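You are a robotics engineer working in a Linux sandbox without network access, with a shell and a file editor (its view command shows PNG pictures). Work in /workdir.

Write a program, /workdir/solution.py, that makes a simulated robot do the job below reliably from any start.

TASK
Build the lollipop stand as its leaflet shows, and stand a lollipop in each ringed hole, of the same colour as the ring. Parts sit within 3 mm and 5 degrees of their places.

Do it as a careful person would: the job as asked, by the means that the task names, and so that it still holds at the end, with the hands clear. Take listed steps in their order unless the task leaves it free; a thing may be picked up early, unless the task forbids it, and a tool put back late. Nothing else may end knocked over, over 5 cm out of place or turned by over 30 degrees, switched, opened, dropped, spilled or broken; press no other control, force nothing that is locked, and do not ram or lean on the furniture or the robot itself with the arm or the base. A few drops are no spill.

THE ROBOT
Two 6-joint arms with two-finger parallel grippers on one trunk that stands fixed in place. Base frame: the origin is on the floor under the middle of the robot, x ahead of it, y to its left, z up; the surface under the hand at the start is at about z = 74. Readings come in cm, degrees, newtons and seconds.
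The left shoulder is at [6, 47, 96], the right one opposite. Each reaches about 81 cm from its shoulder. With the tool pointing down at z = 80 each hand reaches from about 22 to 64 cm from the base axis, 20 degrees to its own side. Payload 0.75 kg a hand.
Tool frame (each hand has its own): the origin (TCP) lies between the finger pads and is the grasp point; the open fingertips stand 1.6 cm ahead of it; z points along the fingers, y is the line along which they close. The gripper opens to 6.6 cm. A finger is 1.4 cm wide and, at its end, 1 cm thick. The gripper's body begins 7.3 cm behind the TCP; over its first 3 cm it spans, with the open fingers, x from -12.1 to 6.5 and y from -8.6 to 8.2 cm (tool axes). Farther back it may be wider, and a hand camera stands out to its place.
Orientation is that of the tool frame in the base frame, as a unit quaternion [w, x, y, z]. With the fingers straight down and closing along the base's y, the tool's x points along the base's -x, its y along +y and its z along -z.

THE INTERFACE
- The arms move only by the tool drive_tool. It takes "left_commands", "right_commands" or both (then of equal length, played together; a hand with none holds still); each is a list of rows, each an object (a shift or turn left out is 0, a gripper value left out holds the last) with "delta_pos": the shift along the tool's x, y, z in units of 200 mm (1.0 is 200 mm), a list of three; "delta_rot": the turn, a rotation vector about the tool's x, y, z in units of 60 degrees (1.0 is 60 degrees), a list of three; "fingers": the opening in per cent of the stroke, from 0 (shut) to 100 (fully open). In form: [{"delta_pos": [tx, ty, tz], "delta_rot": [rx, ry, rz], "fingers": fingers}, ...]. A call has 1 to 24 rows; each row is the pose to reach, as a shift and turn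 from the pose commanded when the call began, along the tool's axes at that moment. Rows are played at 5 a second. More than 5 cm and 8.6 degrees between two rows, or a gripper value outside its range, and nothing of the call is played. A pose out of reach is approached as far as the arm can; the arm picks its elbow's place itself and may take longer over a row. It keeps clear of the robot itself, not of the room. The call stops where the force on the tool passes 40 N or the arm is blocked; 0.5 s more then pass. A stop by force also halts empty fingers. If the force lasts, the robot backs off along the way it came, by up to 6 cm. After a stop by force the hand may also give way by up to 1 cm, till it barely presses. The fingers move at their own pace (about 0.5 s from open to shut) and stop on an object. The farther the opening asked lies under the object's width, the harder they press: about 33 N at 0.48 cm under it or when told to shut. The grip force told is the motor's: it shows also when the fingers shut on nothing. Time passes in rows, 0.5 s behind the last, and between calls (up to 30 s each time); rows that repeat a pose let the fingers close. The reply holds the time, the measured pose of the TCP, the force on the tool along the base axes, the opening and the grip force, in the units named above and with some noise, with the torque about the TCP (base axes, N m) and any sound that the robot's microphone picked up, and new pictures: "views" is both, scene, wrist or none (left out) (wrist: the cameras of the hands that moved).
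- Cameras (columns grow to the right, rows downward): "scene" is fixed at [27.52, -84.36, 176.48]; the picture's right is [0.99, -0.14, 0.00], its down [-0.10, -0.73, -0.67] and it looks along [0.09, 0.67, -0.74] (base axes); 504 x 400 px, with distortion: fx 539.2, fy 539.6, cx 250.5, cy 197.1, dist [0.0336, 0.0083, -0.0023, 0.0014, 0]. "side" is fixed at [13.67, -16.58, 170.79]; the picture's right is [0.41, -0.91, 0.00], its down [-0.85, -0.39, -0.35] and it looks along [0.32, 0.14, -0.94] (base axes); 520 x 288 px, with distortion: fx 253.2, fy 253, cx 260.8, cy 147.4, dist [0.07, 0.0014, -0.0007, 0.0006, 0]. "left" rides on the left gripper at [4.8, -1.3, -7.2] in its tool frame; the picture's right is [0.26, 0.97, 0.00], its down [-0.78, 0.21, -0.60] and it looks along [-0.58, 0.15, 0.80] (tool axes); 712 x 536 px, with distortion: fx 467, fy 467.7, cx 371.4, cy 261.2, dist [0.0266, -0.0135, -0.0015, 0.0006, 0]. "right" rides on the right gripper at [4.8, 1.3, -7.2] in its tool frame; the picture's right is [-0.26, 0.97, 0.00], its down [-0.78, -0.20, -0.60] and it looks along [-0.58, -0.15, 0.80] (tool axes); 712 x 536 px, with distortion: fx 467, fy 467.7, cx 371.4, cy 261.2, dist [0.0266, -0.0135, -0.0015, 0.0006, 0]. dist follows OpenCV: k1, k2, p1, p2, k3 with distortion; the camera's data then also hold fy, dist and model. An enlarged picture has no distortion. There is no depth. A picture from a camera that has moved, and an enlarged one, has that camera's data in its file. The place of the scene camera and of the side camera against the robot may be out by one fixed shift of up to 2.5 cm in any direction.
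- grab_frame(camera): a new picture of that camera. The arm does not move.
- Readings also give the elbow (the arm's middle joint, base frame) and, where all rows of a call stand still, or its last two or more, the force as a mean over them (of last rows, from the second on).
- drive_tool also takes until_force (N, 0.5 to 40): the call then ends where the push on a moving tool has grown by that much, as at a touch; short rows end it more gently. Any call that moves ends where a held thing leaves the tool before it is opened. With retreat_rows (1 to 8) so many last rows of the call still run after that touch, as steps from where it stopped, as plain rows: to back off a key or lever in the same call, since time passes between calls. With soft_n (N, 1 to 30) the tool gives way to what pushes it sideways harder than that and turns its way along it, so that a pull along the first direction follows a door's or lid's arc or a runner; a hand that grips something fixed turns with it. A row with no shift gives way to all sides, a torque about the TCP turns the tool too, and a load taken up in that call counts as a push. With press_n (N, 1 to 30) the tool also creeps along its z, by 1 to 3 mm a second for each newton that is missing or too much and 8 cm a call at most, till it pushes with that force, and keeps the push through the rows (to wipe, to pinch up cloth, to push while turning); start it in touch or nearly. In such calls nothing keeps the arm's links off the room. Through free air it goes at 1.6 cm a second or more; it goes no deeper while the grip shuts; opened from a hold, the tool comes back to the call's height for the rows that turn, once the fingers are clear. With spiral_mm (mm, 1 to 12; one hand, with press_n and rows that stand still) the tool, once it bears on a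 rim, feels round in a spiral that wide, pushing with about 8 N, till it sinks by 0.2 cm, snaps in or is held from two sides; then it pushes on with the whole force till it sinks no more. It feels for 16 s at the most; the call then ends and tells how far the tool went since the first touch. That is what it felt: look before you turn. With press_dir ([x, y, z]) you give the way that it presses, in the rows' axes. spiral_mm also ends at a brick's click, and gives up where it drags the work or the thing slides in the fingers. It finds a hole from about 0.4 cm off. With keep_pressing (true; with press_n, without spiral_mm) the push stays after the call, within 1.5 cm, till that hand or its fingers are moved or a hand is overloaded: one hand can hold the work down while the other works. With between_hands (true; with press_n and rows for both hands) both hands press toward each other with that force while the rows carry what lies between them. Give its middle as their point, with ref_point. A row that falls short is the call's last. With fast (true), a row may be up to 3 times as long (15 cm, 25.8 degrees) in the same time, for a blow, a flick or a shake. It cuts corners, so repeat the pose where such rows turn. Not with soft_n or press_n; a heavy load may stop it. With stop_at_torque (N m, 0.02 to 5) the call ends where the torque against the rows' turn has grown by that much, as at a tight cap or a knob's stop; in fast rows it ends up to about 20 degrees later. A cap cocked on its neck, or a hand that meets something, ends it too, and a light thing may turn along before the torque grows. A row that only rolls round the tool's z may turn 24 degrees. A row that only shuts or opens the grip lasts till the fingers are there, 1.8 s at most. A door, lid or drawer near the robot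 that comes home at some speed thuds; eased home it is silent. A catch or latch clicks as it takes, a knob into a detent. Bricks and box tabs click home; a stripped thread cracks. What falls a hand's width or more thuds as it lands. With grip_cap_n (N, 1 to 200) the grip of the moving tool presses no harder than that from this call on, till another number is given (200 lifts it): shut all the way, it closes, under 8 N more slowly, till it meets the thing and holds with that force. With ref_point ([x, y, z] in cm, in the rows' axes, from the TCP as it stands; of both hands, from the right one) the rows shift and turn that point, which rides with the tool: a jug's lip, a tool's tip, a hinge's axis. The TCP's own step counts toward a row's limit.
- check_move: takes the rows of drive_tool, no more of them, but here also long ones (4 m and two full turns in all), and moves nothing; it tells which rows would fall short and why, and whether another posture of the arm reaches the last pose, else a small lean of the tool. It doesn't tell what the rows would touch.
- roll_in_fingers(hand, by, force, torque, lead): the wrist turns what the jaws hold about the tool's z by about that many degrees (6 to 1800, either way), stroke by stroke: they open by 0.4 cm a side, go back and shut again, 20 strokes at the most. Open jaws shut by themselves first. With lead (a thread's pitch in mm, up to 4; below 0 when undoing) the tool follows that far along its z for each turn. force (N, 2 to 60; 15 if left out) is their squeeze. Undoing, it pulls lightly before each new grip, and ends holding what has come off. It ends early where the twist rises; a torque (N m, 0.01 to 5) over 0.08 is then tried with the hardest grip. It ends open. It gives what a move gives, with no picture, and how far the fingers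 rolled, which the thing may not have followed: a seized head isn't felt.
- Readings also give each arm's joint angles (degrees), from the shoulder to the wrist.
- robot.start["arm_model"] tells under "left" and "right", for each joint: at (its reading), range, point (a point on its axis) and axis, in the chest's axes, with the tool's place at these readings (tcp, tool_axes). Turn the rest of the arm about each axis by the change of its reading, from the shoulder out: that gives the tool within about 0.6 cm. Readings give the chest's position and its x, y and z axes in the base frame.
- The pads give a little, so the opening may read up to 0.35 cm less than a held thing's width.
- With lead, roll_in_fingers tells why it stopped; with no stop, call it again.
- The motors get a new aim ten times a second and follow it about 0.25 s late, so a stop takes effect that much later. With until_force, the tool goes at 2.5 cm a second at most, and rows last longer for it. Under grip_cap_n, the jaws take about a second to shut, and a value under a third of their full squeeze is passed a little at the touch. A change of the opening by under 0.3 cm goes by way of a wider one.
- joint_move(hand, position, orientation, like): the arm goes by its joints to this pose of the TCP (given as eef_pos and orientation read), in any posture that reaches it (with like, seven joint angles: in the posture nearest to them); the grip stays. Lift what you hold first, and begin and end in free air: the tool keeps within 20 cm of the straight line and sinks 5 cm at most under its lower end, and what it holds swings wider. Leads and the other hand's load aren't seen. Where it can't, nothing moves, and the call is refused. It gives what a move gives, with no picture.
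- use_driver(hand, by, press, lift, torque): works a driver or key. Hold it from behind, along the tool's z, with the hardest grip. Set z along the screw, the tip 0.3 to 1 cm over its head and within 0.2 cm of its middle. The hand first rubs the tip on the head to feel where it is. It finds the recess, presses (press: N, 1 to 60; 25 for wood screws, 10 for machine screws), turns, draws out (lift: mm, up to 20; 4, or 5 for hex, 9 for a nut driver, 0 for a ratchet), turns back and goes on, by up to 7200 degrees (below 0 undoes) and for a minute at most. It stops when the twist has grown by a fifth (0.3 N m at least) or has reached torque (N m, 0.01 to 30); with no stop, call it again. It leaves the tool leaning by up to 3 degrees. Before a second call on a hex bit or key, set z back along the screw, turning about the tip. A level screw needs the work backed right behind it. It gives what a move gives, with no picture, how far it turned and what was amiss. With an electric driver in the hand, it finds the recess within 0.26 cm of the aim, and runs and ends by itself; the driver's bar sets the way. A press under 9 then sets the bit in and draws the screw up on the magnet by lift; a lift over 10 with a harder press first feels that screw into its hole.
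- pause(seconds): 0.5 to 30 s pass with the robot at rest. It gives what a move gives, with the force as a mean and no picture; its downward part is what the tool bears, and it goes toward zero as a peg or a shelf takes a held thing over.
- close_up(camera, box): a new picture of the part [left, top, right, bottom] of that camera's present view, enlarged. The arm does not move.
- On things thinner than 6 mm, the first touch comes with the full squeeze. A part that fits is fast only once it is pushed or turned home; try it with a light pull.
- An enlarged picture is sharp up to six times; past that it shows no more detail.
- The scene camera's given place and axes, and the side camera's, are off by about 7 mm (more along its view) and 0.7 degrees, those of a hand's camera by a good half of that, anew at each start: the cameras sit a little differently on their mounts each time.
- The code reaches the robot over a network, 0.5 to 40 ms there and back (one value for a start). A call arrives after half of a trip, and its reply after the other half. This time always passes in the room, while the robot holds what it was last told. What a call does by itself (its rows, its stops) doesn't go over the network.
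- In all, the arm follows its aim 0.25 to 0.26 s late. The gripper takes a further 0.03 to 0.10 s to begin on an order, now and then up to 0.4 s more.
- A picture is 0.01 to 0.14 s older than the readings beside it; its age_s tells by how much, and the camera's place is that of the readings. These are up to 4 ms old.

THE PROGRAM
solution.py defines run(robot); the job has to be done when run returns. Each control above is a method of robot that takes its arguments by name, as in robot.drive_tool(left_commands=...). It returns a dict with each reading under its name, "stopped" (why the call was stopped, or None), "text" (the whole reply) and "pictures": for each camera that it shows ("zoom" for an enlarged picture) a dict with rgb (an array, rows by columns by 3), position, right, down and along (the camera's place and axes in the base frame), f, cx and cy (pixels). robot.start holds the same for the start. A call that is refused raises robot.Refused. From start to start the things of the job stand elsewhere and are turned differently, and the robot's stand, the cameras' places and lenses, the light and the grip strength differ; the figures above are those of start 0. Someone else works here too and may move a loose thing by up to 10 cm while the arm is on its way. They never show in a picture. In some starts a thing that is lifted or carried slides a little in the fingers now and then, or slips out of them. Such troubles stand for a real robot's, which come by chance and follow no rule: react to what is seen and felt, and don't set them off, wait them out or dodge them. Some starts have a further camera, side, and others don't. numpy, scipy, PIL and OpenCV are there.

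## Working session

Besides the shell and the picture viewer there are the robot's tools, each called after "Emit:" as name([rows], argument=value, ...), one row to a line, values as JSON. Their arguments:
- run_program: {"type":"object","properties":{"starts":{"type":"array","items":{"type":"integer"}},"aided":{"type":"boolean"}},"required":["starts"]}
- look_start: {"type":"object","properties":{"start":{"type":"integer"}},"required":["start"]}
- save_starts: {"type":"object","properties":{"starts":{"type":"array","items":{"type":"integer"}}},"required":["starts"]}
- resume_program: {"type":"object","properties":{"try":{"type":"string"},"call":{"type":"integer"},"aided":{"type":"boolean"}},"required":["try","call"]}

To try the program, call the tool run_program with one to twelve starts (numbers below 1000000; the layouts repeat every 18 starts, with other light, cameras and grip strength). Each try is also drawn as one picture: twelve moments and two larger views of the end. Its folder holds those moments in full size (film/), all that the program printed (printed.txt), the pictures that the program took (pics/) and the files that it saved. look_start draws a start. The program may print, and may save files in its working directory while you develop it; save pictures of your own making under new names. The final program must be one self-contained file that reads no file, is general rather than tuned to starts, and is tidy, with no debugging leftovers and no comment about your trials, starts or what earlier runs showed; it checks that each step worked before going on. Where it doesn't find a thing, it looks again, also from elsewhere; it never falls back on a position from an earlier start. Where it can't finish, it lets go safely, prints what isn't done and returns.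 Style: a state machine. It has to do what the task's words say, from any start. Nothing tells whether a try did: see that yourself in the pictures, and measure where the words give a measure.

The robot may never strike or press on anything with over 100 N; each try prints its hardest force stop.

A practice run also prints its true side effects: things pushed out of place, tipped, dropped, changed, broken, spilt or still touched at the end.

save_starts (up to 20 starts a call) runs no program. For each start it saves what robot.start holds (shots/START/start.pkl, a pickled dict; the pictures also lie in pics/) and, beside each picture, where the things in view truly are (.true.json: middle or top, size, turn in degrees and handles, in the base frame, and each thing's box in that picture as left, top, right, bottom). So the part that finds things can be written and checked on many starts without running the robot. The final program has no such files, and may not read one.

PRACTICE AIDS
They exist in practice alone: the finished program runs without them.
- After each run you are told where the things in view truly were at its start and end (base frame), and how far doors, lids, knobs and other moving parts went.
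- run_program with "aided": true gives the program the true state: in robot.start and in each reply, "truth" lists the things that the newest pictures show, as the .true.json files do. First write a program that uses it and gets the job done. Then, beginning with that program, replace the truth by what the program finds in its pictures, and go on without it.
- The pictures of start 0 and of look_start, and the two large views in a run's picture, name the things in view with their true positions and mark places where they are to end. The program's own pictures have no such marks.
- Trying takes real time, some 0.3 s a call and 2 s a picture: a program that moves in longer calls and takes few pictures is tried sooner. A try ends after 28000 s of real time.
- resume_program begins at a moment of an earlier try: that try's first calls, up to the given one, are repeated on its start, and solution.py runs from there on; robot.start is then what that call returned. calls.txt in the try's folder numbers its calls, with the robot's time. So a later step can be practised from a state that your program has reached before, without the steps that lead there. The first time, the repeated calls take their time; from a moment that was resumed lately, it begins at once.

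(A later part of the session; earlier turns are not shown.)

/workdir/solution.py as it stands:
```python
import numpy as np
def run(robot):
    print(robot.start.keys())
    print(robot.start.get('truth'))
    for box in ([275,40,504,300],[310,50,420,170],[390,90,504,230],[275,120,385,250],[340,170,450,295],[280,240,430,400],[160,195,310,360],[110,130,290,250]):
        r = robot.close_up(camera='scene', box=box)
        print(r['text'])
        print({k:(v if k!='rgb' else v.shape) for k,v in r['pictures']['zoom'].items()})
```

Emit:
run_program(starts=[2], aided=true)

```text
start 2: the program ran to its end; ended at 0 s after 8 calls; force stops 0; side effects: none; picture: runs/003_start2/film.png
truly, at the start (base frame, cm): stand post middle [48.7, -29.6, 79.5], turned -94.0 degrees; stand post middle [48.1, -36.5, 79.5], turned -94.0 degrees; stand shelf middle [34.3, -15.3, 74.9], turned 89.0 degrees; lollipop sign middle [57.6, -33.8, 80.7], turned -94.0 degrees; purple lollipop middle [28.7, 18.9, 74.7], turned 70.0 degrees; blue lollipop middle [46.6, 23.1, 74.9], turned -115.0 degrees; pink lollipop middle [60.7, 13.5, 74.9], turned 175.0 degrees; red lollipop middle [65.6, 23.5, 74.9], turned 12.0 degrees; yellow lollipop middle [33.5, 24.5, 74.9], turned 87.0 degrees; green lollipop middle [59.5, -2.8, 74.9], turned -148.0 degrees; orange lollipop middle [30.8, 5.9, 74.9], turned 178.0 degrees; brown lollipop middle [43.4, 9.7, 78.8], turned -129.0 degrees; lollipop holder middle [46.8, 13.0, 75.0], turned -90.0 degrees; folded orange t-shirt middle [47.0, 39.5, 77.1], turned -89.0 degrees; folded orange t-shirt middle [47.3, 39.9, 75.0], turned -91.0 degrees; stand base middle [46.8, -8.5, 75.3], turned -90.0 degrees
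truly, at the end (base frame, cm): stand post middle [48.7, -29.6, 79.5], turned -94.0 degrees; stand post middle [48.1, -36.5, 79.5], turned -94.0 degrees; stand shelf middle [34.3, -15.3, 74.9], turned 89.0 degrees; lollipop sign middle [57.6, -33.8, 80.7], turned -94.0 degrees; purple lollipop middle [28.7, 18.9, 74.7], turned 70.0 degrees; blue lollipop middle [46.6, 23.1, 74.9], turned -115.0 degrees; pink lollipop middle [60.7, 13.5, 74.9], turned 175.0 degrees; red lollipop middle [65.6, 23.5, 74.9], turned 12.0 degrees; yellow lollipop middle [33.5, 24.5, 74.9], turned 87.0 degrees; green lollipop middle [59.5, -2.8, 74.9], turned -148.0 degrees; orange lollipop middle [30.8, 5.9, 74.9], turned 178.0 degrees; brown lollipop middle [43.4, 9.7, 78.8], turned -129.0 degrees; lollipop holder middle [46.8, 13.0, 75.0], turned -90.0 degrees; folded orange t-shirt middle [47.0, 39.5, 77.1], turned -89.0 degrees; folded orange t-shirt middle [47.3, 39.9, 75.0], turned -91.0 degrees; stand base middle [46.8, -8.5, 75.3], turned -90.0 degrees
ze': [22.0, 12.0, 2.6], 'yaw': -90.0, 'tilt': 0, 'foot_top_z': [74.0, 76.6]}]
1.53 times; it has an f, cx and cy of its own
{'position': array([ 17.47, -71.99, 145.44]), 'right': array([ 0.9034, -0.4289,  0.    ]), 'down': array([-0.2716, -0.572 , -0.774 ]), 'along': array([ 0.3319,  0.6992, -0.6332]), 'f': 823.5, 'cx': 106.8, 'cy': 238.4, 'age_s': 0.106, 'rgb': (396, 504, 3)}
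3.31 times; it has an f, cx and cy of its own
{'position': array([ 17.47, -71.99, 145.44]), 'right': array([ 0.9034, -0.4289,  0.    ]), 'down': array([-0.2716, -0.572 , -0.774 ]), 'along': array([ 0.3319,  0.6992, -0.6332]), 'f': 1786.0, 'cx': -125.4, 'cy': 484.3, 'age_s': 0.059, 'rgb': (396, 504, 3)}
2.84 times; it has an f, cx and cy of its own
{'position': array([ 17.47, -71.99, 145.44]), 'right': array([ 0.9034, -0.4289,  0.    ]), 'down': array([-0.2716, -0.572 , -0.774 ]), 'along': array([ 0.3319,  0.6992, -0.6332]), 'f': 1532.5, 'cx': -235.3, 'cy': 302.1, 'age_s': 0.079, 'rgb': (396, 504, 3)}
3.05 times; it has an f, cx and cy of its own
{'position': array([ 17.47, -71.99, 145.44]), 'right': array([ 0.9034, -0.4289,  0.    ]), 'down': array([-0.2716, -0.572 , -0.774 ]), 'along': array([ 0.3319,  0.6992, -0.6332]), 'f': 1644.3, 'cx': 10.2, 'cy': 234.3, 'age_s': 0.079, 'rgb': (396, 504, 3)}
3.17 times; it has an f, cx and cy of its own
{'position': array([ 17.47, -71.99, 145.44]), 'right': array([ 0.9034, -0.4289,  0.    ]), 'down': array([-0.2716, -0.572 , -0.774 ]), 'along': array([ 0.3319,  0.6992, -0.6332]), 'f': 1709.5, 'cx': -203.9, 'cy': 85.5, 'age_s': 0.099, 'rgb': (396, 504, 3)}
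2.48 times; it has an f, cx and cy of its own
{'position': array([ 17.47, -71.99, 145.44]), 'right': array([ 0.9034, -0.4289,  0.    ]), 'down': array([-0.2716, -0.572 , -0.774 ]), 'along': array([ 0.3319,  0.6992, -0.6332]), 'f': 1337.9, 'cx': -6.0, 'cy': -106.3, 'age_s': 0.119, 'rgb': (396, 504, 3)}
2.40 times; it has an f, cx and cy of its own
{'position': array([ 17.47, -71.99, 145.44]), 'right': array([ 0.9034, -0.4289,  0.    ]), 'down': array([-0.2716, -0.572 , -0.774 ]), 'along': array([ 0.3319,  0.6992, -0.6332]), 'f': 1295.1, 'cx': 289.2, 'cy': 4.8, 'age_s': 0.063, 'rgb': (396, 504, 3)}
2.80 times; it has an f, cx and cy of its own
{'position': array([ 17.47, -71.99, 145.44]), 'right': array([ 0.9034, -0.4289,  0.    ]), 'down': array([-0.2716, -0.572 , -0.774 ]), 'along': array([ 0.3319,  0.6992, -0.6332]), 'f': 1511.2, 'cx': 393.2, 'cy': 217.3, 'age_s': 0.083, 'rgb': (396, 504, 3)}
```

```bash
cd /workdir; ls runs/003_start2 runs/003_start2/*; head -c 3000 runs/003_start2/printed.txt; python3 -c "
import cv2,glob,numpy as np
fs=sorted(glob.glob('runs/003_start2/pics/*zoom*.png'))
print(fs)
ims=[cv2.resize(cv2.imread(f),None,fx=1.6,fy=1.6,interpolation=cv2.INTER_CUBIC) for f in fs]
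cv2.imwrite('v/a.png',np.vstack([np.hstack(ims[1:3]),np.hstack(ims[3:5])]))
cv2.imwrite('v/b.png',np.vstack([np.hstack([ims[0],ims[5]]),np.hstack(ims[6:8])]))
"
```

```text
runs/003_start2/calls.txt
runs/003_start2/film.png
runs/003_start2/printed.txt
runs/003_start2/solution.py

runs/003_start2:
calls.txt
film
film.png
pics
printed.txt
solution.py

runs/003_start2/film:
00_0s.png
01_0s.png
02_0s.png
03_0s.png
04_0s.png
05_0s.png
06_0s.png
07_0s.png
08_0s.png
09_0s.png
10_0s.png
11_0s.png

runs/003_start2/pics:
000_left.json
000_left.png
000_right.json
000_right.png
000_scene.json
000_scene.png
000_side.json
000_side.png
001_zoom.json
001_zoom.png
002_zoom.json
002_zoom.png
003_zoom.json
003_zoom.png
004_zoom.json
004_zoom.png
005_zoom.json
005_zoom.png
006_zoom.json
006_zoom.png
007_zoom.json
007_zoom.png
008_zoom.json
008_zoom.png
dict_keys(['stopped', 'text', 'clock', 'left_eef_pos', 'left_orientation', 'left_wrist_force', 'left_torque', 'left_finger_gap', 'left_grasp_force', 'left_joint angles', 'left_elbow', 'right_eef_pos', 'right_orientation', 'right_wrist_force', 'right_torque', 'right_finger_gap', 'right_grasp_force', 'right_joint angles', 'right_elbow', 'chest position', 'chest axes', 'truth', 'pictures', 'arm_model'])
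[{'name': 'stand post', 'centre': [48.7, -29.6, 79.5], 'size': [2.0, 2.0, 10.0], 'yaw': -94.0, 'tilt': 0, 'foot_top_z': [74.5, 84.5]}, {'name': 'stand post', 'centre': [48.1, -36.5, 79.5], 'size': [2.0, 2.0, 10.0], 'yaw': -94.0, 'tilt': 0, 'foot_top_z': [74.5, 84.5]}, {'name': 'stand shelf', 'centre': [34.3, -15.3, 74.9], 'size': [20.4, 4.8, 1.8], 'yaw': 89.0, 'tilt': 0, 'foot_top_z': [74.0, 75.8]}, {'name': 'lollipop sign', 'centre': [57.6, -33.8, 80.7], 'size': [14.0, 0.3, 12.3], 'yaw': -94.0, 'tilt': 2, 'foot_top_z': [74.6, 86.9]}, {'name': 'purple lollipop', 'centre': [28.7, 18.9, 74.7], 'size': [2.7, 2.6, 8.8], 'yaw': 70.0, 'tilt': 77, 'foot_top_z': [72.4, 76.9]}, {'name': 'blue lollipop', 'centre': [46.6, 23.1, 74.9], 'size': [2.7, 2.6, 8.8], 'yaw': -115.0, 'tilt': 81, 'foot_top_z': [72.9, 76.8]}, {'name': 'pink lollipop', 'centre': [60.7, 13.5, 74.9], 'size': [2.7, 2.6, 8.8], 'yaw': 175.0, 'tilt': 81, 'foot_top_z': [72.9, 76.8]}, {'name': 'red lollipop', 'centre': [65.6, 23.5, 74.9], 'size': [2.7, 2.6, 8.8], 'yaw': 12.0, 'tilt': 81, 'foot_top_z': [72.9, 76.8]}, {'name': 'yellow lollipop', 'centre': [33.5, 24.5, 74.9], 'size': [2.7, 2.6, 8.8], 'yaw': 87.0, 'tilt': 81, 'foot_top_z': [72.9, 76.8]}, {'name': 'green lollipop', 'centre': [59.5, -2.8, 74.9], 'size': [2.7, 2.6, 8.8], 'yaw': -148.0, 'tilt': 81, 'foot_top_z': [72.9, 76.8]}, {'name': 'orange lollipop', 'centre': [30.8, 5.9, 74.9], 'size': [2.7, 2.6, 8.8], 'yaw': 178.0, 'tilt': 81, 'foot_top_z': [72.9, 76.8]}, {'name': 'brown lollipop', 'centre': [43.4, 9.7, 78.8], 'size': [2.7, 2.6, 8.8], 'yaw': -129.0, 'tilt': 2, 'foot_top_z': [74.3, 83.3]}, {'name': 'lollipop holder', 'centre': [46.8, 13.0, 75.0], 'size': [11.2, 24.0, 2.0], 'yaw': -90.0, 'tilt': 0, 'foot_top_z': [74.0, 76.0]}, {'name': 'folded orange t-shirt',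 'centre': [47.0, 39.5, 77.1], 'size': [18.9, 22.9, 2.1], 'yaw': -89.0, 'tilt': 0, 'foot_top_z': [75.8, 78.3]}, {'name': 'folded orange t-shirt', 'centre': [47.3, 39.9, 75.0], 'size': [18.9, 22.9, 2.1], 'yaw': -91.0, 'tilt': 0, 'foot_top_z': [73.8, 76.2]}, {'name': 'stand base', 'centre': [46.8, -8.5, 75.3], 'size': [22.0, 12.0, 2.6], 'yaw': -90.0, 'tilt': 0, 'foot_top_z': [74.0, 76.6]}]
1.53 times; it has an f, cx and cy of its own
{'position': array([ 17.47, -71.99, 145.44]), 'right': array([ 0.9034, -0.4289,  0.    ]), 'down': array([-0.2716, -0.572 , -0.774 ]), 'along': array([ 0.3319,  0.6992, -0.6332]), 'f': 823.5, 'cx': 106.8, 'cy': 238.4, 'age_s': 0.106, 'rgb': (396, 504, 3)}
3.31 times; it has an f, cx and cy of its own
{'position': array([ 17.47, -71.99, 145.44]), 'right['runs/003_start2/pics/001_zoom.png', 'runs/003_start2/pics/002_zoom.png', 'runs/003_start2/pics/003_zoom.png', 'runs/003_start2/pics/004_zoom.png', 'runs/003_start2/pics/005_zoom.png', 'runs/003_start2/pics/006_zoom.png', 'runs/003_start2/pics/007_zoom.png', 'runs/003_start2/pics/008_zoom.png']
```

View /workdir/v/a.png

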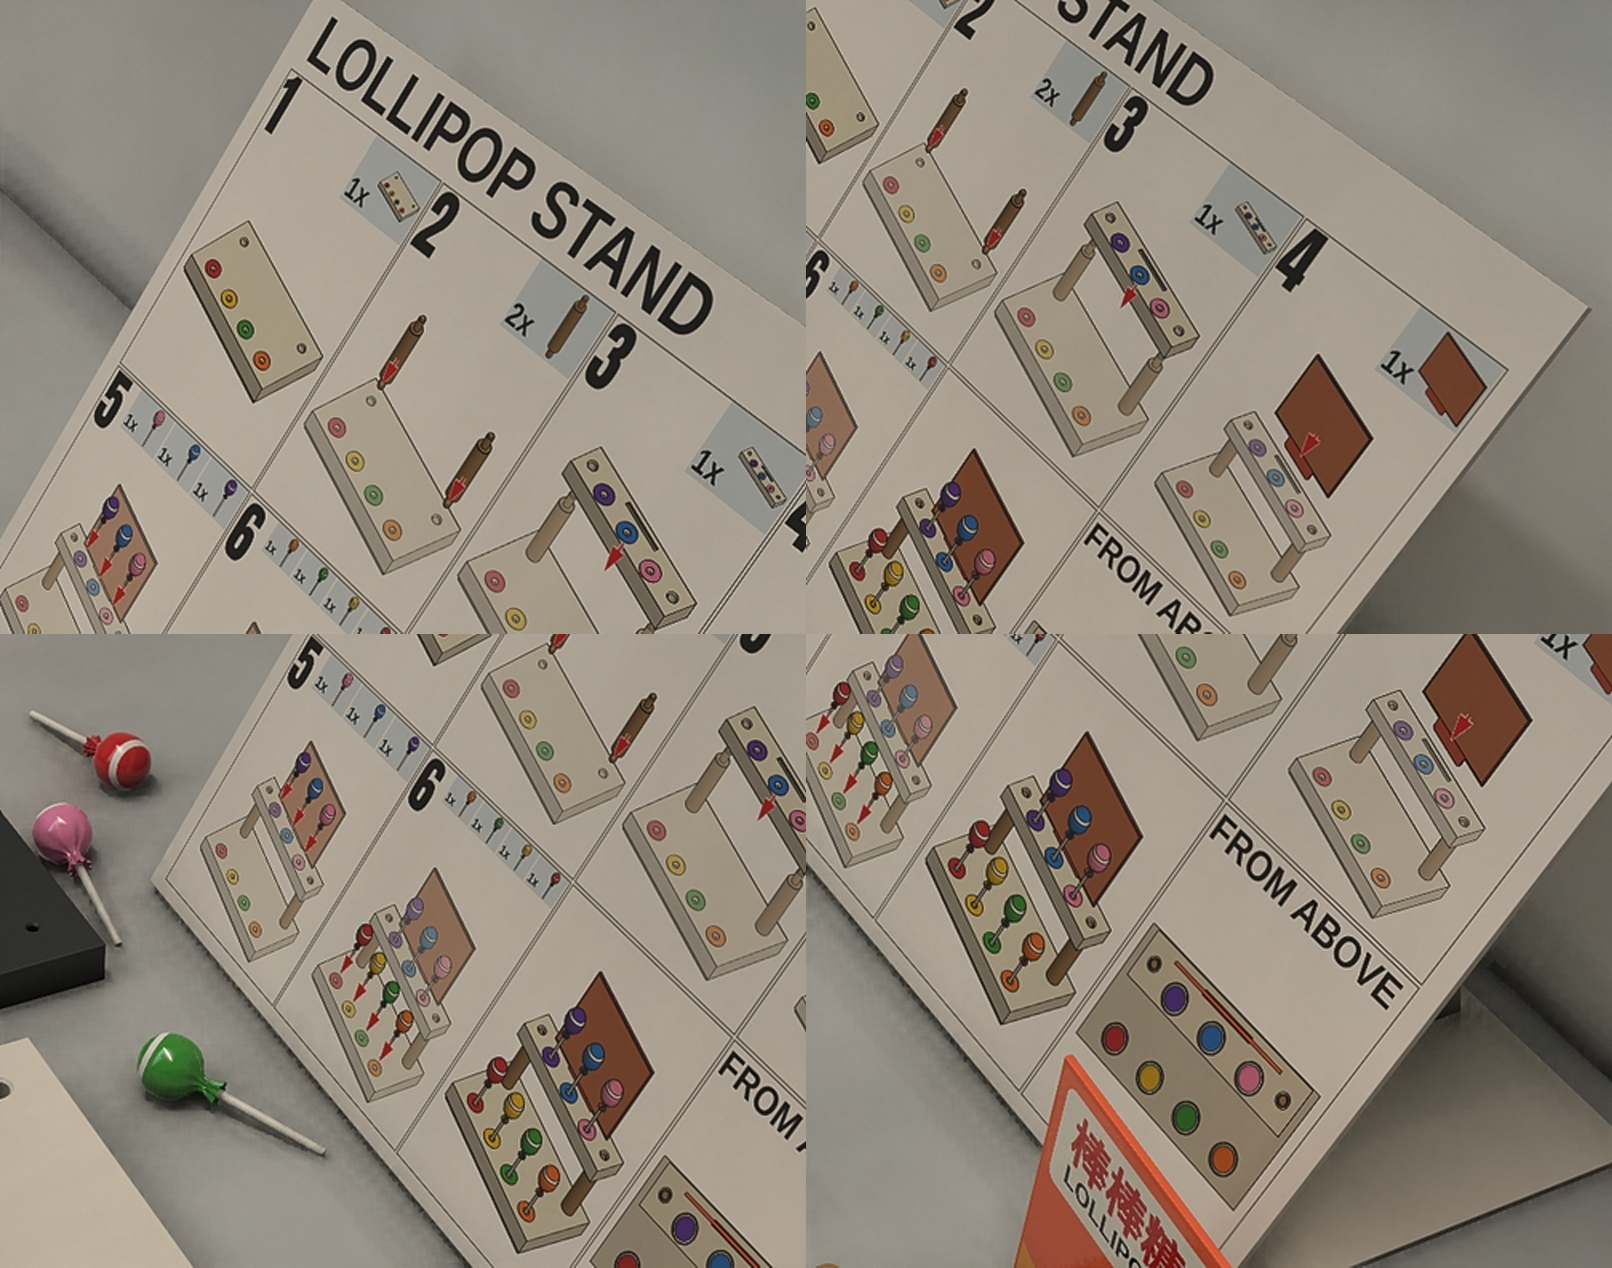

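View /workdir/v/b.png

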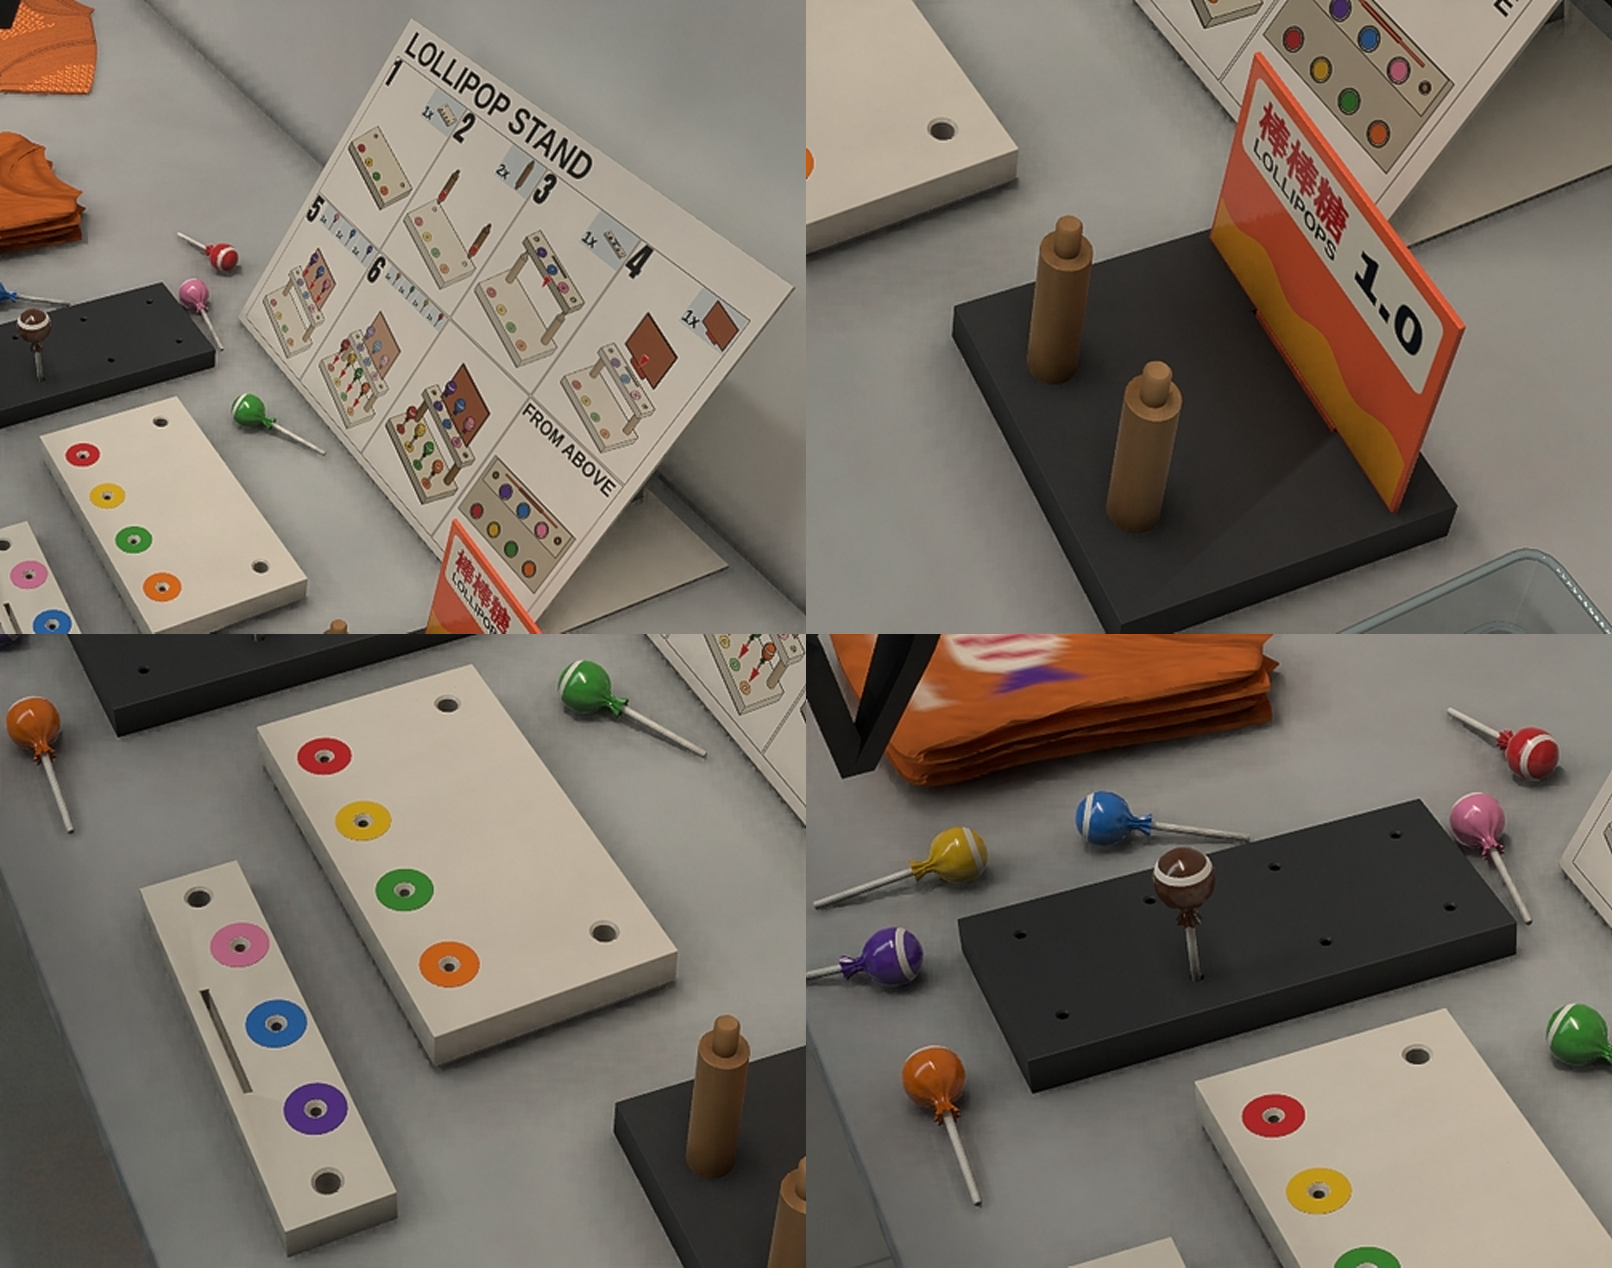

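```bash
mkdir -p /workdir/dev && cd /workdir/dev && cat > kin.py <<'EOF'
import math
import numpy as np
import cv2
from scipy.spatial.transform import Rotation

UP = np.array([0.0, 0.0, 1.0])

def unit(v):
    v = np.asarray(v, float)
    return v / np.linalg.norm(v)

def rot(vec):
    return cv2.Rodrigues(np.asarray(vec, float))[0]

def rotvec(R):
    return Rotation.from_matrix(R).as_rotvec()

def rx(d): return rot([math.radians(d), 0, 0])
def ry(d): return rot([0, math.radians(d), 0])
def rz(d): return rot([0, 0, math.radians(d)])

def pose(R=np.eye(3), p=(0, 0, 0)):
    T = np.eye(4)
    T[:3, :3] = R
    T[:3, 3] = p
    return T

def inv(T):
    return pose(T[:3, :3].T, -T[:3, :3].T @ T[:3, 3])

def apply(T, pts):
    return np.asarray(pts, float) @ T[:3, :3].T + T[:3, 3]

def from_quat(q):
    return Rotation.from_quat([q[1], q[2], q[3], q[0]]).as_matrix()

def to_quat(R):
    x, y, z, w = Rotation.from_matrix(R).as_quat()
    return [float(w), float(x), float(y), float(z)]

def tool_axes(azimuth, lean, roll=0.0):
    return rz(azimuth) @ ry(180 - lean) @ rz(roll)

class Kin:
    def __init__(self, model, chest):
        self.idx = [0, 1, 3, 4, 5, 6]
        self.at = np.array(model['at'])[self.idx]
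        self.range = np.array(model['range'])[self.idx]
        self.point = np.array(model['point'])[self.idx] + chest
        self.axis = np.array([unit(model['axis'][i]) for i in self.idx])
        self.T0 = pose(Rotation.from_matrix(np.array(model['tool_axes']).T).as_matrix(), np.array(model['tcp']) + chest)
        self.shoulder = self.point[1]
        self.sign = self.axis[0][2]
        self.upper = np.linalg.norm(self.point[2] - self.point[1])
        self.fore = np.linalg.norm(self.point[4] - self.point[2])
        self.hand = np.linalg.norm(self.T0[:3, 3] - self.point[4])
        self.bend = math.degrees(math.acos((self.point[2] - self.point[1])[2] / self.upper)) - self.at[1]
    def fk(self, q):
        T = np.eye(4)
        for a, p, d in zip(self.axis, self.point, np.radians(np.asarray(q) - self.at)):
            R = rot(a * d)
            T = T @ pose(R, p - R @ p)
        return T @ self.T0
EOF
cat > t1.py <<'EOF'
import pickle
from kin import *
np.set_printoptions(precision=3,suppress=True)
for s in (0,3,7):
    d=pickle.load(open(f'../shots/{s}/start.pkl','rb'))
    for h in ('left','right'):
        k=Kin(d['arm_model'][h],np.array([0,0,96.]))
        print(h,k.upper,k.fore,k.hand,k.bend)
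        if s==0:
            for q in ([0,0,90,0,90,0],[10,0,90,0,90,0],[0,0,90,10,0,0],[0,0,90,0,0,10],[0,0,90,0,0,0]):
                print(q,k.fk(q)[:3].round(3).tolist())
EOF
python3 t1.py
```

```text
left 30.585619169799397 29.994942907096853 19.97452627723621 11.236693468530397
[0, 0, 90, 0, 90, 0] [[-1.0, -0.001, 0.001, 41.96], [-0.001, 1.0, 0.0, 47.005], [-0.001, 0.0, -1.0, 106.031]]
[10, 0, 90, 0, 90, 0] [[-0.985, 0.173, 0.001, 41.414], [0.173, 0.985, -0.0, 40.761], [-0.001, 0.0, -1.0, 106.031]]
[0, 0, 90, 10, 0, 0] [[0.001, -0.0, 1.0, 61.929], [-0.174, 0.985, 0.0, 47.007], [-0.985, -0.174, 0.001, 126.011]]
[0, 0, 90, 0, 0, 10] [[0.001, -0.0, 1.0, 61.929], [-0.174, 0.985, 0.0, 47.008], [-0.985, -0.174, 0.001, 126.011]]
[0, 0, 90, 0, 0, 0] [[0.001, -0.0, 1.0, 61.929], [-0.001, 1.0, 0.0, 47.007], [-1.0, -0.001, 0.001, 126.011]]
right 30.589458968736277 29.99596306171882 19.974428652654872 11.221046341014988
[0, 0, 90, 0, 90, 0] [[-1.0, 0.001, 0.001, 41.968], [0.001, 1.0, -0.0, -47.001], [-0.001, -0.0, -1.0, 106.033]]
[10, 0, 90, 0, 90, 0] [[-0.985, -0.173, 0.001, 41.422], [-0.173, 0.985, 0.0, -40.755], [-0.001, -0.0, -1.0, 106.033]]
[0, 0, 90, 10, 0, 0] [[0.001, -0.0, 1.0, 61.923], [0.174, 0.985, -0.0, -47.003], [-0.985, 0.174, 0.001, 126.027]]
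[0, 0, 90, 0, 0, 10] [[0.001, -0.0, 1.0, 61.923], [0.174, 0.985, -0.0, -47.001], [-0.985, 0.174, 0.001, 126.027]]
[0, 0, 90, 0, 0, 0] [[0.001, -0.0, 1.0, 61.923], [0.001, 1.0, -0.0, -46.999], [-1.0, 0.001, 0.001, 126.027]]
left 30.58660654600311 29.99878830886341 19.975680213699857 11.236314043068738
right 30.585337990612434 29.99360098420995 19.973887954026377 11.22894027717205
left 30.586699723899596 30.004428006545965 19.9745863536645 11.224195284816355
right 30.59158544436689 29.99601806907043 19.975770323068893 11.22826418320021
```

```bash
cd /workdir/dev && cat >> kin.py <<'EOF'
    def ik(self, T, margin=3.0):
        """All joint solutions (elbow up) of a tool pose that keep the margin to the joint limits."""
        w = T[:3, 3] - self.hand * T[:3, 2] - self.shoulder
        d = np.linalg.norm(w)
        c = (d * d - self.upper ** 2 - self.fore ** 2) / (2 * self.upper * self.fore)
        if abs(c) >= 1:
            return []
        elbow = math.acos(c)
        up = math.atan2(math.hypot(w[0], w[1]), w[2]) - math.atan2(self.fore * math.sin(elbow), self.upper + self.fore * c)
        az = math.degrees(math.atan2(w[1], w[0]))
        q2, q4 = math.degrees(up) - self.bend, math.degrees(elbow) + self.bend
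        M = (rz(az) @ ry(q2 + q4)).T @ T[:3, :3]
        out = []
        for s in (1, -1):
            q6 = s * math.degrees(math.acos(np.clip(M[2, 2], -1, 1)))
            q5 = math.degrees(math.atan2(s * M[1, 2], s * M[0, 2]))
            q7 = math.degrees(math.atan2(s * M[2, 1], -s * M[2, 0]))
            q = np.array([self.sign * az, q2, q4, self.sign * q5, q6, self.sign * q7])
            if np.all(q > self.range[:, 0] + margin) and np.all(q < self.range[:, 1] - margin):
                out.append(q)
        return out
EOF
cat > t1.py <<'EOF'
import pickle
from kin import *
np.set_printoptions(precision=2,suppress=True)
d=pickle.load(open(f'../shots/0/start.pkl','rb'))
for h in ('left','right'):
    k=Kin(d['arm_model'][h],np.array([0,0,96.]))
    for q in ([30,20,80,20,50,-100],[10,50,40,-120,-40,30]):
        print(q,k.ik(k.fk(q)))
EOF
python3 t1.py
cat > e1.py <<'EOF'
import pickle, time
def read_pose(r, h):
    return pose(from_quat(r[h + '_orientation']), r[h + '_eef_pos'])
def read_q(r, h):
    return np.array(r[h + '_joint angles'])[[0, 1, 3, 4, 5, 6]]
def run(robot):
    np.set_printoptions(precision=2, suppress=True, linewidth=200)
    S = robot.start
    kin = {h: Kin(S['arm_model'][h], np.array([0, 0, 96.])) for h in ('left', 'right')}
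    state = {'r': S}
    cmd = {h: read_pose(S, h) for h in kin}
    log = []
    def go(h, T, views='wrist', fingers=None):
        k = kin[h]
        q0 = read_q(state['r'], h)
        sols = k.ik(T)
        if not sols:
            print('no ik'); return
        q1 = min(sols, key=lambda q: np.abs(q - q0).sum())
        q0 = min(k.ik(cmd[h], -5), key=lambda q: np.abs(q - q0).sum())
        n = 1
        while True:
            Ts = [k.fk(q0 + (q1 - q0) * i / n) for i in range(n + 1)]
            if all(np.linalg.norm(a[:3, 3] - b[:3, 3]) < 4 and np.linalg.norm(rotvec(a[:3, :3].T @ b[:3, :3])) < math.radians(7.5) for a, b in zip(Ts, Ts[1:])):
                break
            n += 1
        Ts = Ts[1:] + [Ts[-1]]
        while Ts:
            part, Ts = Ts[:20], Ts[20:]
            rows = []
            for X in part:
                D = inv(cmd[h]) @ X
                rows.append({'delta_pos': (D[:3, 3] / 20).tolist(), 'delta_rot': (rotvec(D[:3, :3]) / math.radians(60)).tolist()})
                if fingers is not None: rows[-1]['fingers'] = fingers
            t0 = time.time()
            r = robot.drive_tool(**{h + '_commands': rows}, views=views if not Ts else 'none')
            cmd[h] = part[-1]
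            state['r'] = r
        M = read_pose(r, h)
        print(h, 'q', read_q(r, h), 'dq', read_q(r, h) - q1, 'dp', M[:3, 3] - T[:3, 3], 'dr', np.degrees(rotvec(M[:3, :3] @ T[:3, :3].T)), 'F', r[h + '_wrist_force'], r['stopped'], r['clock'], round(time.time() - t0, 2))
        log.append((h, T, r))
        return r
    base = np.array([46.8, -3.5, 76.6])
    def look(h, az, lean, roll, dist, at=base):
        R = tool_axes(az, lean, roll)
        a = np.array([-0.58, 0.15 if h == 'left' else -0.15, 0.8])
        return go(h, pose(R, at - dist * R @ unit(a)))
    go('left', pose(tool_axes(0, 0), [35, 45, 105]))
    for args in ((0, 0, 0, 22), (45, 0, 0, 22), (45, -20, 0, 22), (45, -20, 0, 14), (45, 20, 0, 17), (30, 50, 180, 22), (25, 55, 180, 12), (25, 40, 180, 18), (45, 30, 90, 20), (45, 30, -90, 20), (90, 10, 0, 20), (0, 0, 0, 22)):
        r = look('right', *args)
    print(r['text'])
    go('right', pose(tool_axes(0, 0), [35, -45, 105]))
    for args in ((0, 0, 0, 22), (45, 0, 0, 22), (45, -20, 0, 22), (45, 20, 0, 22), (30, 50, 180, 22), (25, 55, 180, 14), (25, 40, 180, 18), (45, 30, 90, 20), (45, 30, -90, 20), (0, 0, 0, 22)):
        look('left', -args[0], args[1], -args[2], args[3])
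    pickle.dump(log, open('log.pkl', 'wb'))
EOF
cat kin.py e1.py > ../solution.py
```

```text
[30, 20, 80, 20, 50, -100] [array([  29.98,   20.  ,   80.  ,   20.07,   50.01, -100.02]), array([  29.98,   20.  ,   80.  , -159.93,  -50.01,   79.98])]
[10, 50, 40, -120, -40, 30] [array([   9.98,   50.03,   39.94,   60.01,   40.06, -149.96]), array([   9.98,   50.03,   39.94, -119.99,  -40.06,   30.04])]
[30, 20, 80, 20, 50, -100] [array([  29.99,   20.01,   79.97,   20.06,   50.02, -100.01]), array([  29.99,   20.01,   79.97, -159.94,  -50.02,   79.99])]
[10, 50, 40, -120, -40, 30] [array([  10.  ,   49.99,   40.04,   60.07,   40.02, -150.04]), array([  10.  ,   49.99,   40.04, -119.93,  -40.02,   29.96])]
```

Emit:
run_program(starts=[0])

```text
start 0: the program ran to its end; ended at 71 s after 25 calls; force stops 0; side effects: none; picture: runs/004_start0/film.png
truly, at the start (base frame, cm): stand post middle [49.1, -21.3, 79.5], turned -83.0 degrees; stand post middle [49.9, -28.3, 79.5], turned -83.0 degrees; stand shelf middle [37.3, -27.2, 74.9], turned -76.0 degrees; lollipop sign middle [58.7, -23.7, 80.7], turned -83.0 degrees; purple lollipop middle [50.0, 28.0, 74.9], turned -96.0 degrees; blue lollipop middle [36.4, 24.6, 74.9], turned -91.0 degrees; pink lollipop middle [66.7, 29.2, 74.9], turned -139.0 degrees; red lollipop middle [37.8, 27.6, 74.9], turned 121.0 degrees; yellow lollipop middle [66.1, 21.8, 74.9], turned -108.0 degrees; green lollipop middle [54.9, 34.6, 74.9], turned -76.0 degrees; orange lollipop middle [31.9, 11.4, 74.9], turned 176.0 degrees; brown lollipop middle [43.4, 14.7, 78.8], turned -129.0 degrees; lollipop holder middle [46.8, 18.0, 75.0], turned -90.0 degrees; stand base middle [46.8, -3.5, 75.3], turned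 -90.0 degrees; folded orange t-shirt middle [47.0, 44.5, 77.1], turned -89.0 degrees; folded orange t-shirt middle [47.3, 44.9, 75.0], turned -91.0 degrees
truly, at the end (base frame, cm): stand post middle [49.1, -21.3, 79.5], turned -83.0 degrees; stand post middle [49.9, -28.3, 79.5], turned -83.0 degrees; stand shelf middle [37.3, -27.2, 74.9], turned -76.0 degrees; lollipop sign middle [58.7, -23.7, 80.7], turned -83.0 degrees; purple lollipop middle [50.0, 28.0, 74.9], turned -96.0 degrees; blue lollipop middle [36.4, 24.6, 74.9], turned -91.0 degrees; pink lollipop middle [66.7, 29.2, 74.9], turned -139.0 degrees; red lollipop middle [37.8, 27.6, 74.9], turned 121.0 degrees; yellow lollipop middle [66.1, 21.8, 74.9], turned -108.0 degrees; green lollipop middle [54.9, 34.6, 74.9], turned -76.0 degrees; orange lollipop middle [31.9, 11.4, 74.9], turned 176.0 degrees; brown lollipop middle [43.4, 14.7, 78.8], turned -129.0 degrees; lollipop holder middle [46.8, 18.0, 75.0], turned -90.0 degrees; stand base middle [46.8, -3.5, 75.3], turned -90.0 degrees; purple toffee middle [37.0, -48.0, 75.2], turned 172.0 degrees; green toffee middle [38.5, -42.5, 75.2], turned -89.0 degrees
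dr [0.22 1.19 0.04] F [1.6, 1.0, -0.9] None 32.0 2.88
right q [ 34.   24.1  87.2   9.8  63.5 -60. ] dq [-0.34 -0.29  0.39  0.57  0.08 -0.59] dp [-0.1  -0.17  0.07] dr [ 0.38  0.33 -0.05] F [-2.7, -2.4, 0.4] None 34.4 3.11
right q [59.  42.4 47.5  0.2 90.4 59. ] dq [-0.08  0.22 -0.42  0.2   0.5  -0.08] dp [-0.03 -0.03  0.05] dr [-0.11  0.34 -0.11] F [-2.5, -5.3, -1.0] None 37.8 3.04
clock: 37.8
left_eef_pos: [34.8, 44.85, 104.71]
left_orientation: [-0.002, -0.003, 1.0, -0.007]
left_wrist_force: [0.4, -0.6, 0.7]
left_torque: [-0.02, -0.02, -0.01]
left_finger_gap: 6.6
left_grasp_force: 0.1
left_joint angles: [3.7, -13.1, 0.0, 106.7, 0.8, 86.6, 4.0]
left_elbow: [4.86, 47.22, 126.37]
right_eef_pos: [34.0, -0.23, 94.26]
right_orientation: [-0.003, 0.001, 1.0, -0.001]
right_wrist_force: [-2.5, -5.3, -1.0]
right_torque: [0.08, -0.01, 0.02]
right_finger_gap: 6.58
right_grasp_force: 0.0
right_joint angles: [59.0, 42.4, 0.0, 47.5, 0.2, 90.4, 59.0]
right_elbow: [18.88, -25.87, 114.24]
right joints allow a turn about the tool's z of: [110.0, -230.0]
chest position: [-0.0, 0.01, 95.99]
chest axes: [[1.0, 0.0, 0.0], [0.0, 1.0, 0.0], [0.0, 0.0, 1.0]]
right q [  3.7 -12.4 105.9   1.1  86.8   3.6] dq [-0.25  0.48 -0.04  1.1  -0.14 -0.35] dp [ 0.14  0.26 -0.27] dr [1.15 0.34 0.  ] F [2.8, 0.1, 1.6] None 41.6 4.36
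no ik
left q [56.3 37.1 56.9 -0.3 86.2 10.9] dq [ 0.2  -0.03 -0.05 -0.3   0.28 -0.2 ] dp [-0.08 -0.    0.07] dr [ 0.27 -0.24 -0.39] F [-2.7, 3.9, -0.6] None 45.3 3.7
no ik
left q [ 59.4  19.2 101.6  -8.3  40.8  19.6] dq [ 0.05  0.95 -0.32 -0.82  0.15  0.39] dp [ 0.16  0.05 -0.63] dr [ 0.9  -0.07  0.01] F [1.7, -1.8, -0.6] None 46.6 1.9
left q [  56.9   21.9   89.7  -44.8   29.9 -120.9] dq [ 0.3  -0.25  0.33 -0.11  0.7   0.45] dp [-0.29  0.1  -0.01] dr [0.21 0.31 0.41] F [-1.8, 4.1, 0.3] None 52.7 2.33
left q [ 59.8  32.2  91.7 -78.6  28.7 -81.6] dq [-0.42 -0.2  -0.41  0.21 -0.08 -0.92] dp [0.45 0.06 0.47] dr [-0.05 -0.43 -0.11] F [-0.5, 1.0, 0.5] None 54.1 1.89
left q [  55.5   35.2   69.3  -28.7   43.5 -134.2] dq [ 0.22  0.03  0.11 -0.5   0.19  0.38] dp [-0.1  -0.01 -0.04] dr [ 0.19 -0.07  0.11] F [-2.3, 3.1, -0.5] None 55.4 1.9
left q [ 65.3  38.2  64.5 -13.8  50.  116.2] dq [-0.28 -0.07  0.06 -0.47  0.32 -0.54] dp [ 0.36  0.33 -0.02] dr [ 0.7  -0.39 -0.16] F [-0.6, 2.3, -0.3] None 64.1 4.1
left q [  38.9   25.6   93.8    6.1   31.6 -100.4] dq [ 0.06  0.87 -0.37  0.18  0.22 -0.  ] dp [-0.01 -0.08 -0.67] dr [0.34 0.7  0.16] F [3.0, -2.5, -1.0] None 70.6 2.97
no ik
```

```bash
cd /workdir; ls runs/004_start0 runs/004_start0/pics | tr '\n' ' '; head -12 runs/004_start0/printed.txt; cat > dev/mont.py <<'EOF'
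import sys, cv2, numpy as np
def mont(fs, out, cols=3, w=520):
    ims=[]
    for f in fs:
        im=cv2.imread(f) if isinstance(f,str) else f
        h=int(w*0.76)
        s=min(w/im.shape[1],h/im.shape[0])
        im=cv2.resize(im,None,fx=s,fy=s,interpolation=cv2.INTER_AREA if s<1 else cv2.INTER_CUBIC)
        c=np.zeros((h,w,3),np.uint8); c[:im.shape[0],:im.shape[1]]=im[:h,:w]
        if isinstance(f,str): cv2.putText(c,f.split('/')[-1][:-4],(4,16),0,0.55,(0,255,255),1)
        ims.append(c)
    while len(ims)%cols: ims.append(np.zeros_like(ims[0]))
    cv2.imwrite(out,np.vstack([np.hstack(ims[i:i+cols]) for i in range(0,len(ims),cols)]))
if __name__=='__main__':
    mont(sys.argv[3:], '/workdir/v/m.png', int(sys.argv[1]), int(sys.argv[2]))
EOF
python3 dev/mont.py 4 400 $(ls runs/004_start0/pics/*_right.png | tail -n +2 | head -12)
```

```text
runs/004_start0: calls.txt film film.png log.pkl pics printed.txt solution.py  runs/004_start0/pics: 000_left.json 000_left.png 000_right.json 000_right.png 000_scene.json 000_scene.png 000_side.json 000_side.png 001_left.json 001_left.png 002_right.json 002_right.png 003_right.json 003_right.png 005_right.json 005_right.png 008_right.json 008_right.png 009_right.json 009_right.png 010_right.json 010_right.png 013_right.json 013_right.png 016_right.json 016_right.png 017_right.json 017_right.png 018_right.json 018_right.png 020_right.json 020_right.png 021_left.json 021_left.png 023_left.json 023_left.png 026_left.json 026_left.png 027_left.json 027_left.png 028_left.json 028_left.png 031_left.json 031_left.png 034_left.json 034_left.png left q [  3.9 -12.8 106.4   0.7  86.7   4.1] dq [-0.05  0.09  0.45  0.7  -0.25  0.15] dp [-0.05 -0.24 -0.28] dr [-0.69  0.34  0.34] F [2.1, 0.0, 1.3] None 2.4 2.83
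right q [59.4 42.1 47.9  0.1 90.4 59.3] dq [ 0.32 -0.08 -0.02  0.1   0.5   0.22] dp [-0.37  0.02  0.12] dr [-0.34  0.23  0.11] F [-2.7, -5.1, -1.7] None 4.3 2.34
right q [51.6 25.3 78.3  0.  77.1  6.6] dq [ 0.25  0.76  0.06  0.   -0.12  0.25] dp [-0.15  0.17 -0.65] dr [-0.54  0.4   0.03] F [2.4, 4.2, 0.8] None 6.5 2.72
no ik
no ik
right q [ 51.6  19.  108.1  -3.6  33.7   9.2] dq [ 0.05  0.82 -0.29  0.44  0.08 -0.32] dp [-0.06  0.07 -0.55] dr [-0.29  0.57 -0.  ] F [2.4, 3.0, -1.1] None 7.8 2.39
right q [  51.1   13.3  104.8  -46.9   21.7 -120.9] dq [ 0.16  0.85  0.56  0.38 -0.18  0.14] dp [-0.3  -0.01 -1.15] dr [-0.64  1.16  0.04] F [-0.6, 0.6, -1.5] None 14.0 2.63
right q [ 54.9  26.8 106.  -99.7  24.4 -60.7] dq [-0.22 -0.25 -0.71  0.74 -0.31 -0.58] dp [0.28 0.22 0.57] dr [ 0.67 -0.13 -0.19] F [0.5, 0.5, 0.9] None 15.4 2.03
right q [  50.5   25.3   88.3  -29.    34.3 -135.1] dq [ 0.23  0.91  0.73  0.1  -0.05  0.34] dp [-0.39 -0.11 -1.41] dr [-0.99  1.17 -0.08] F [0.1, 0.6, -2.7] None 17.0 2.2
right q [ 61.8  25.5  86.3 -13.5  40.1 115.1] dq [-0.2  -0.26  0.19 -0.35  0.13  0.12] dp [ 0.19 -0.27  0.07] dr [-0.21 -0.22 -0.25] F [-1.5, -1.8, -0.1] None 25.4 4.41
right q [  31.3   19.4  104.2   15.6   28.9 -115.4] dq [ 0.26  1.12 -0.57  0.95  0.43 -0.31] dp [-0.19  0.44 -0.63] dr [0.22 1.19 0.04] F [1.6, 1.0, -0.9] None 32.0 2.88
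right q [ 34.   24.1  87.2   9.8  63.5 -60. ] dq [-0.34 -0.29  0.39  0.57  0.08 -0.59] dp [-0.1  -0.17  0.07] dr [ 0.38  0.33 -0.05] F [-2.7, -2.4, 0.4] None 34.4 3.11
```

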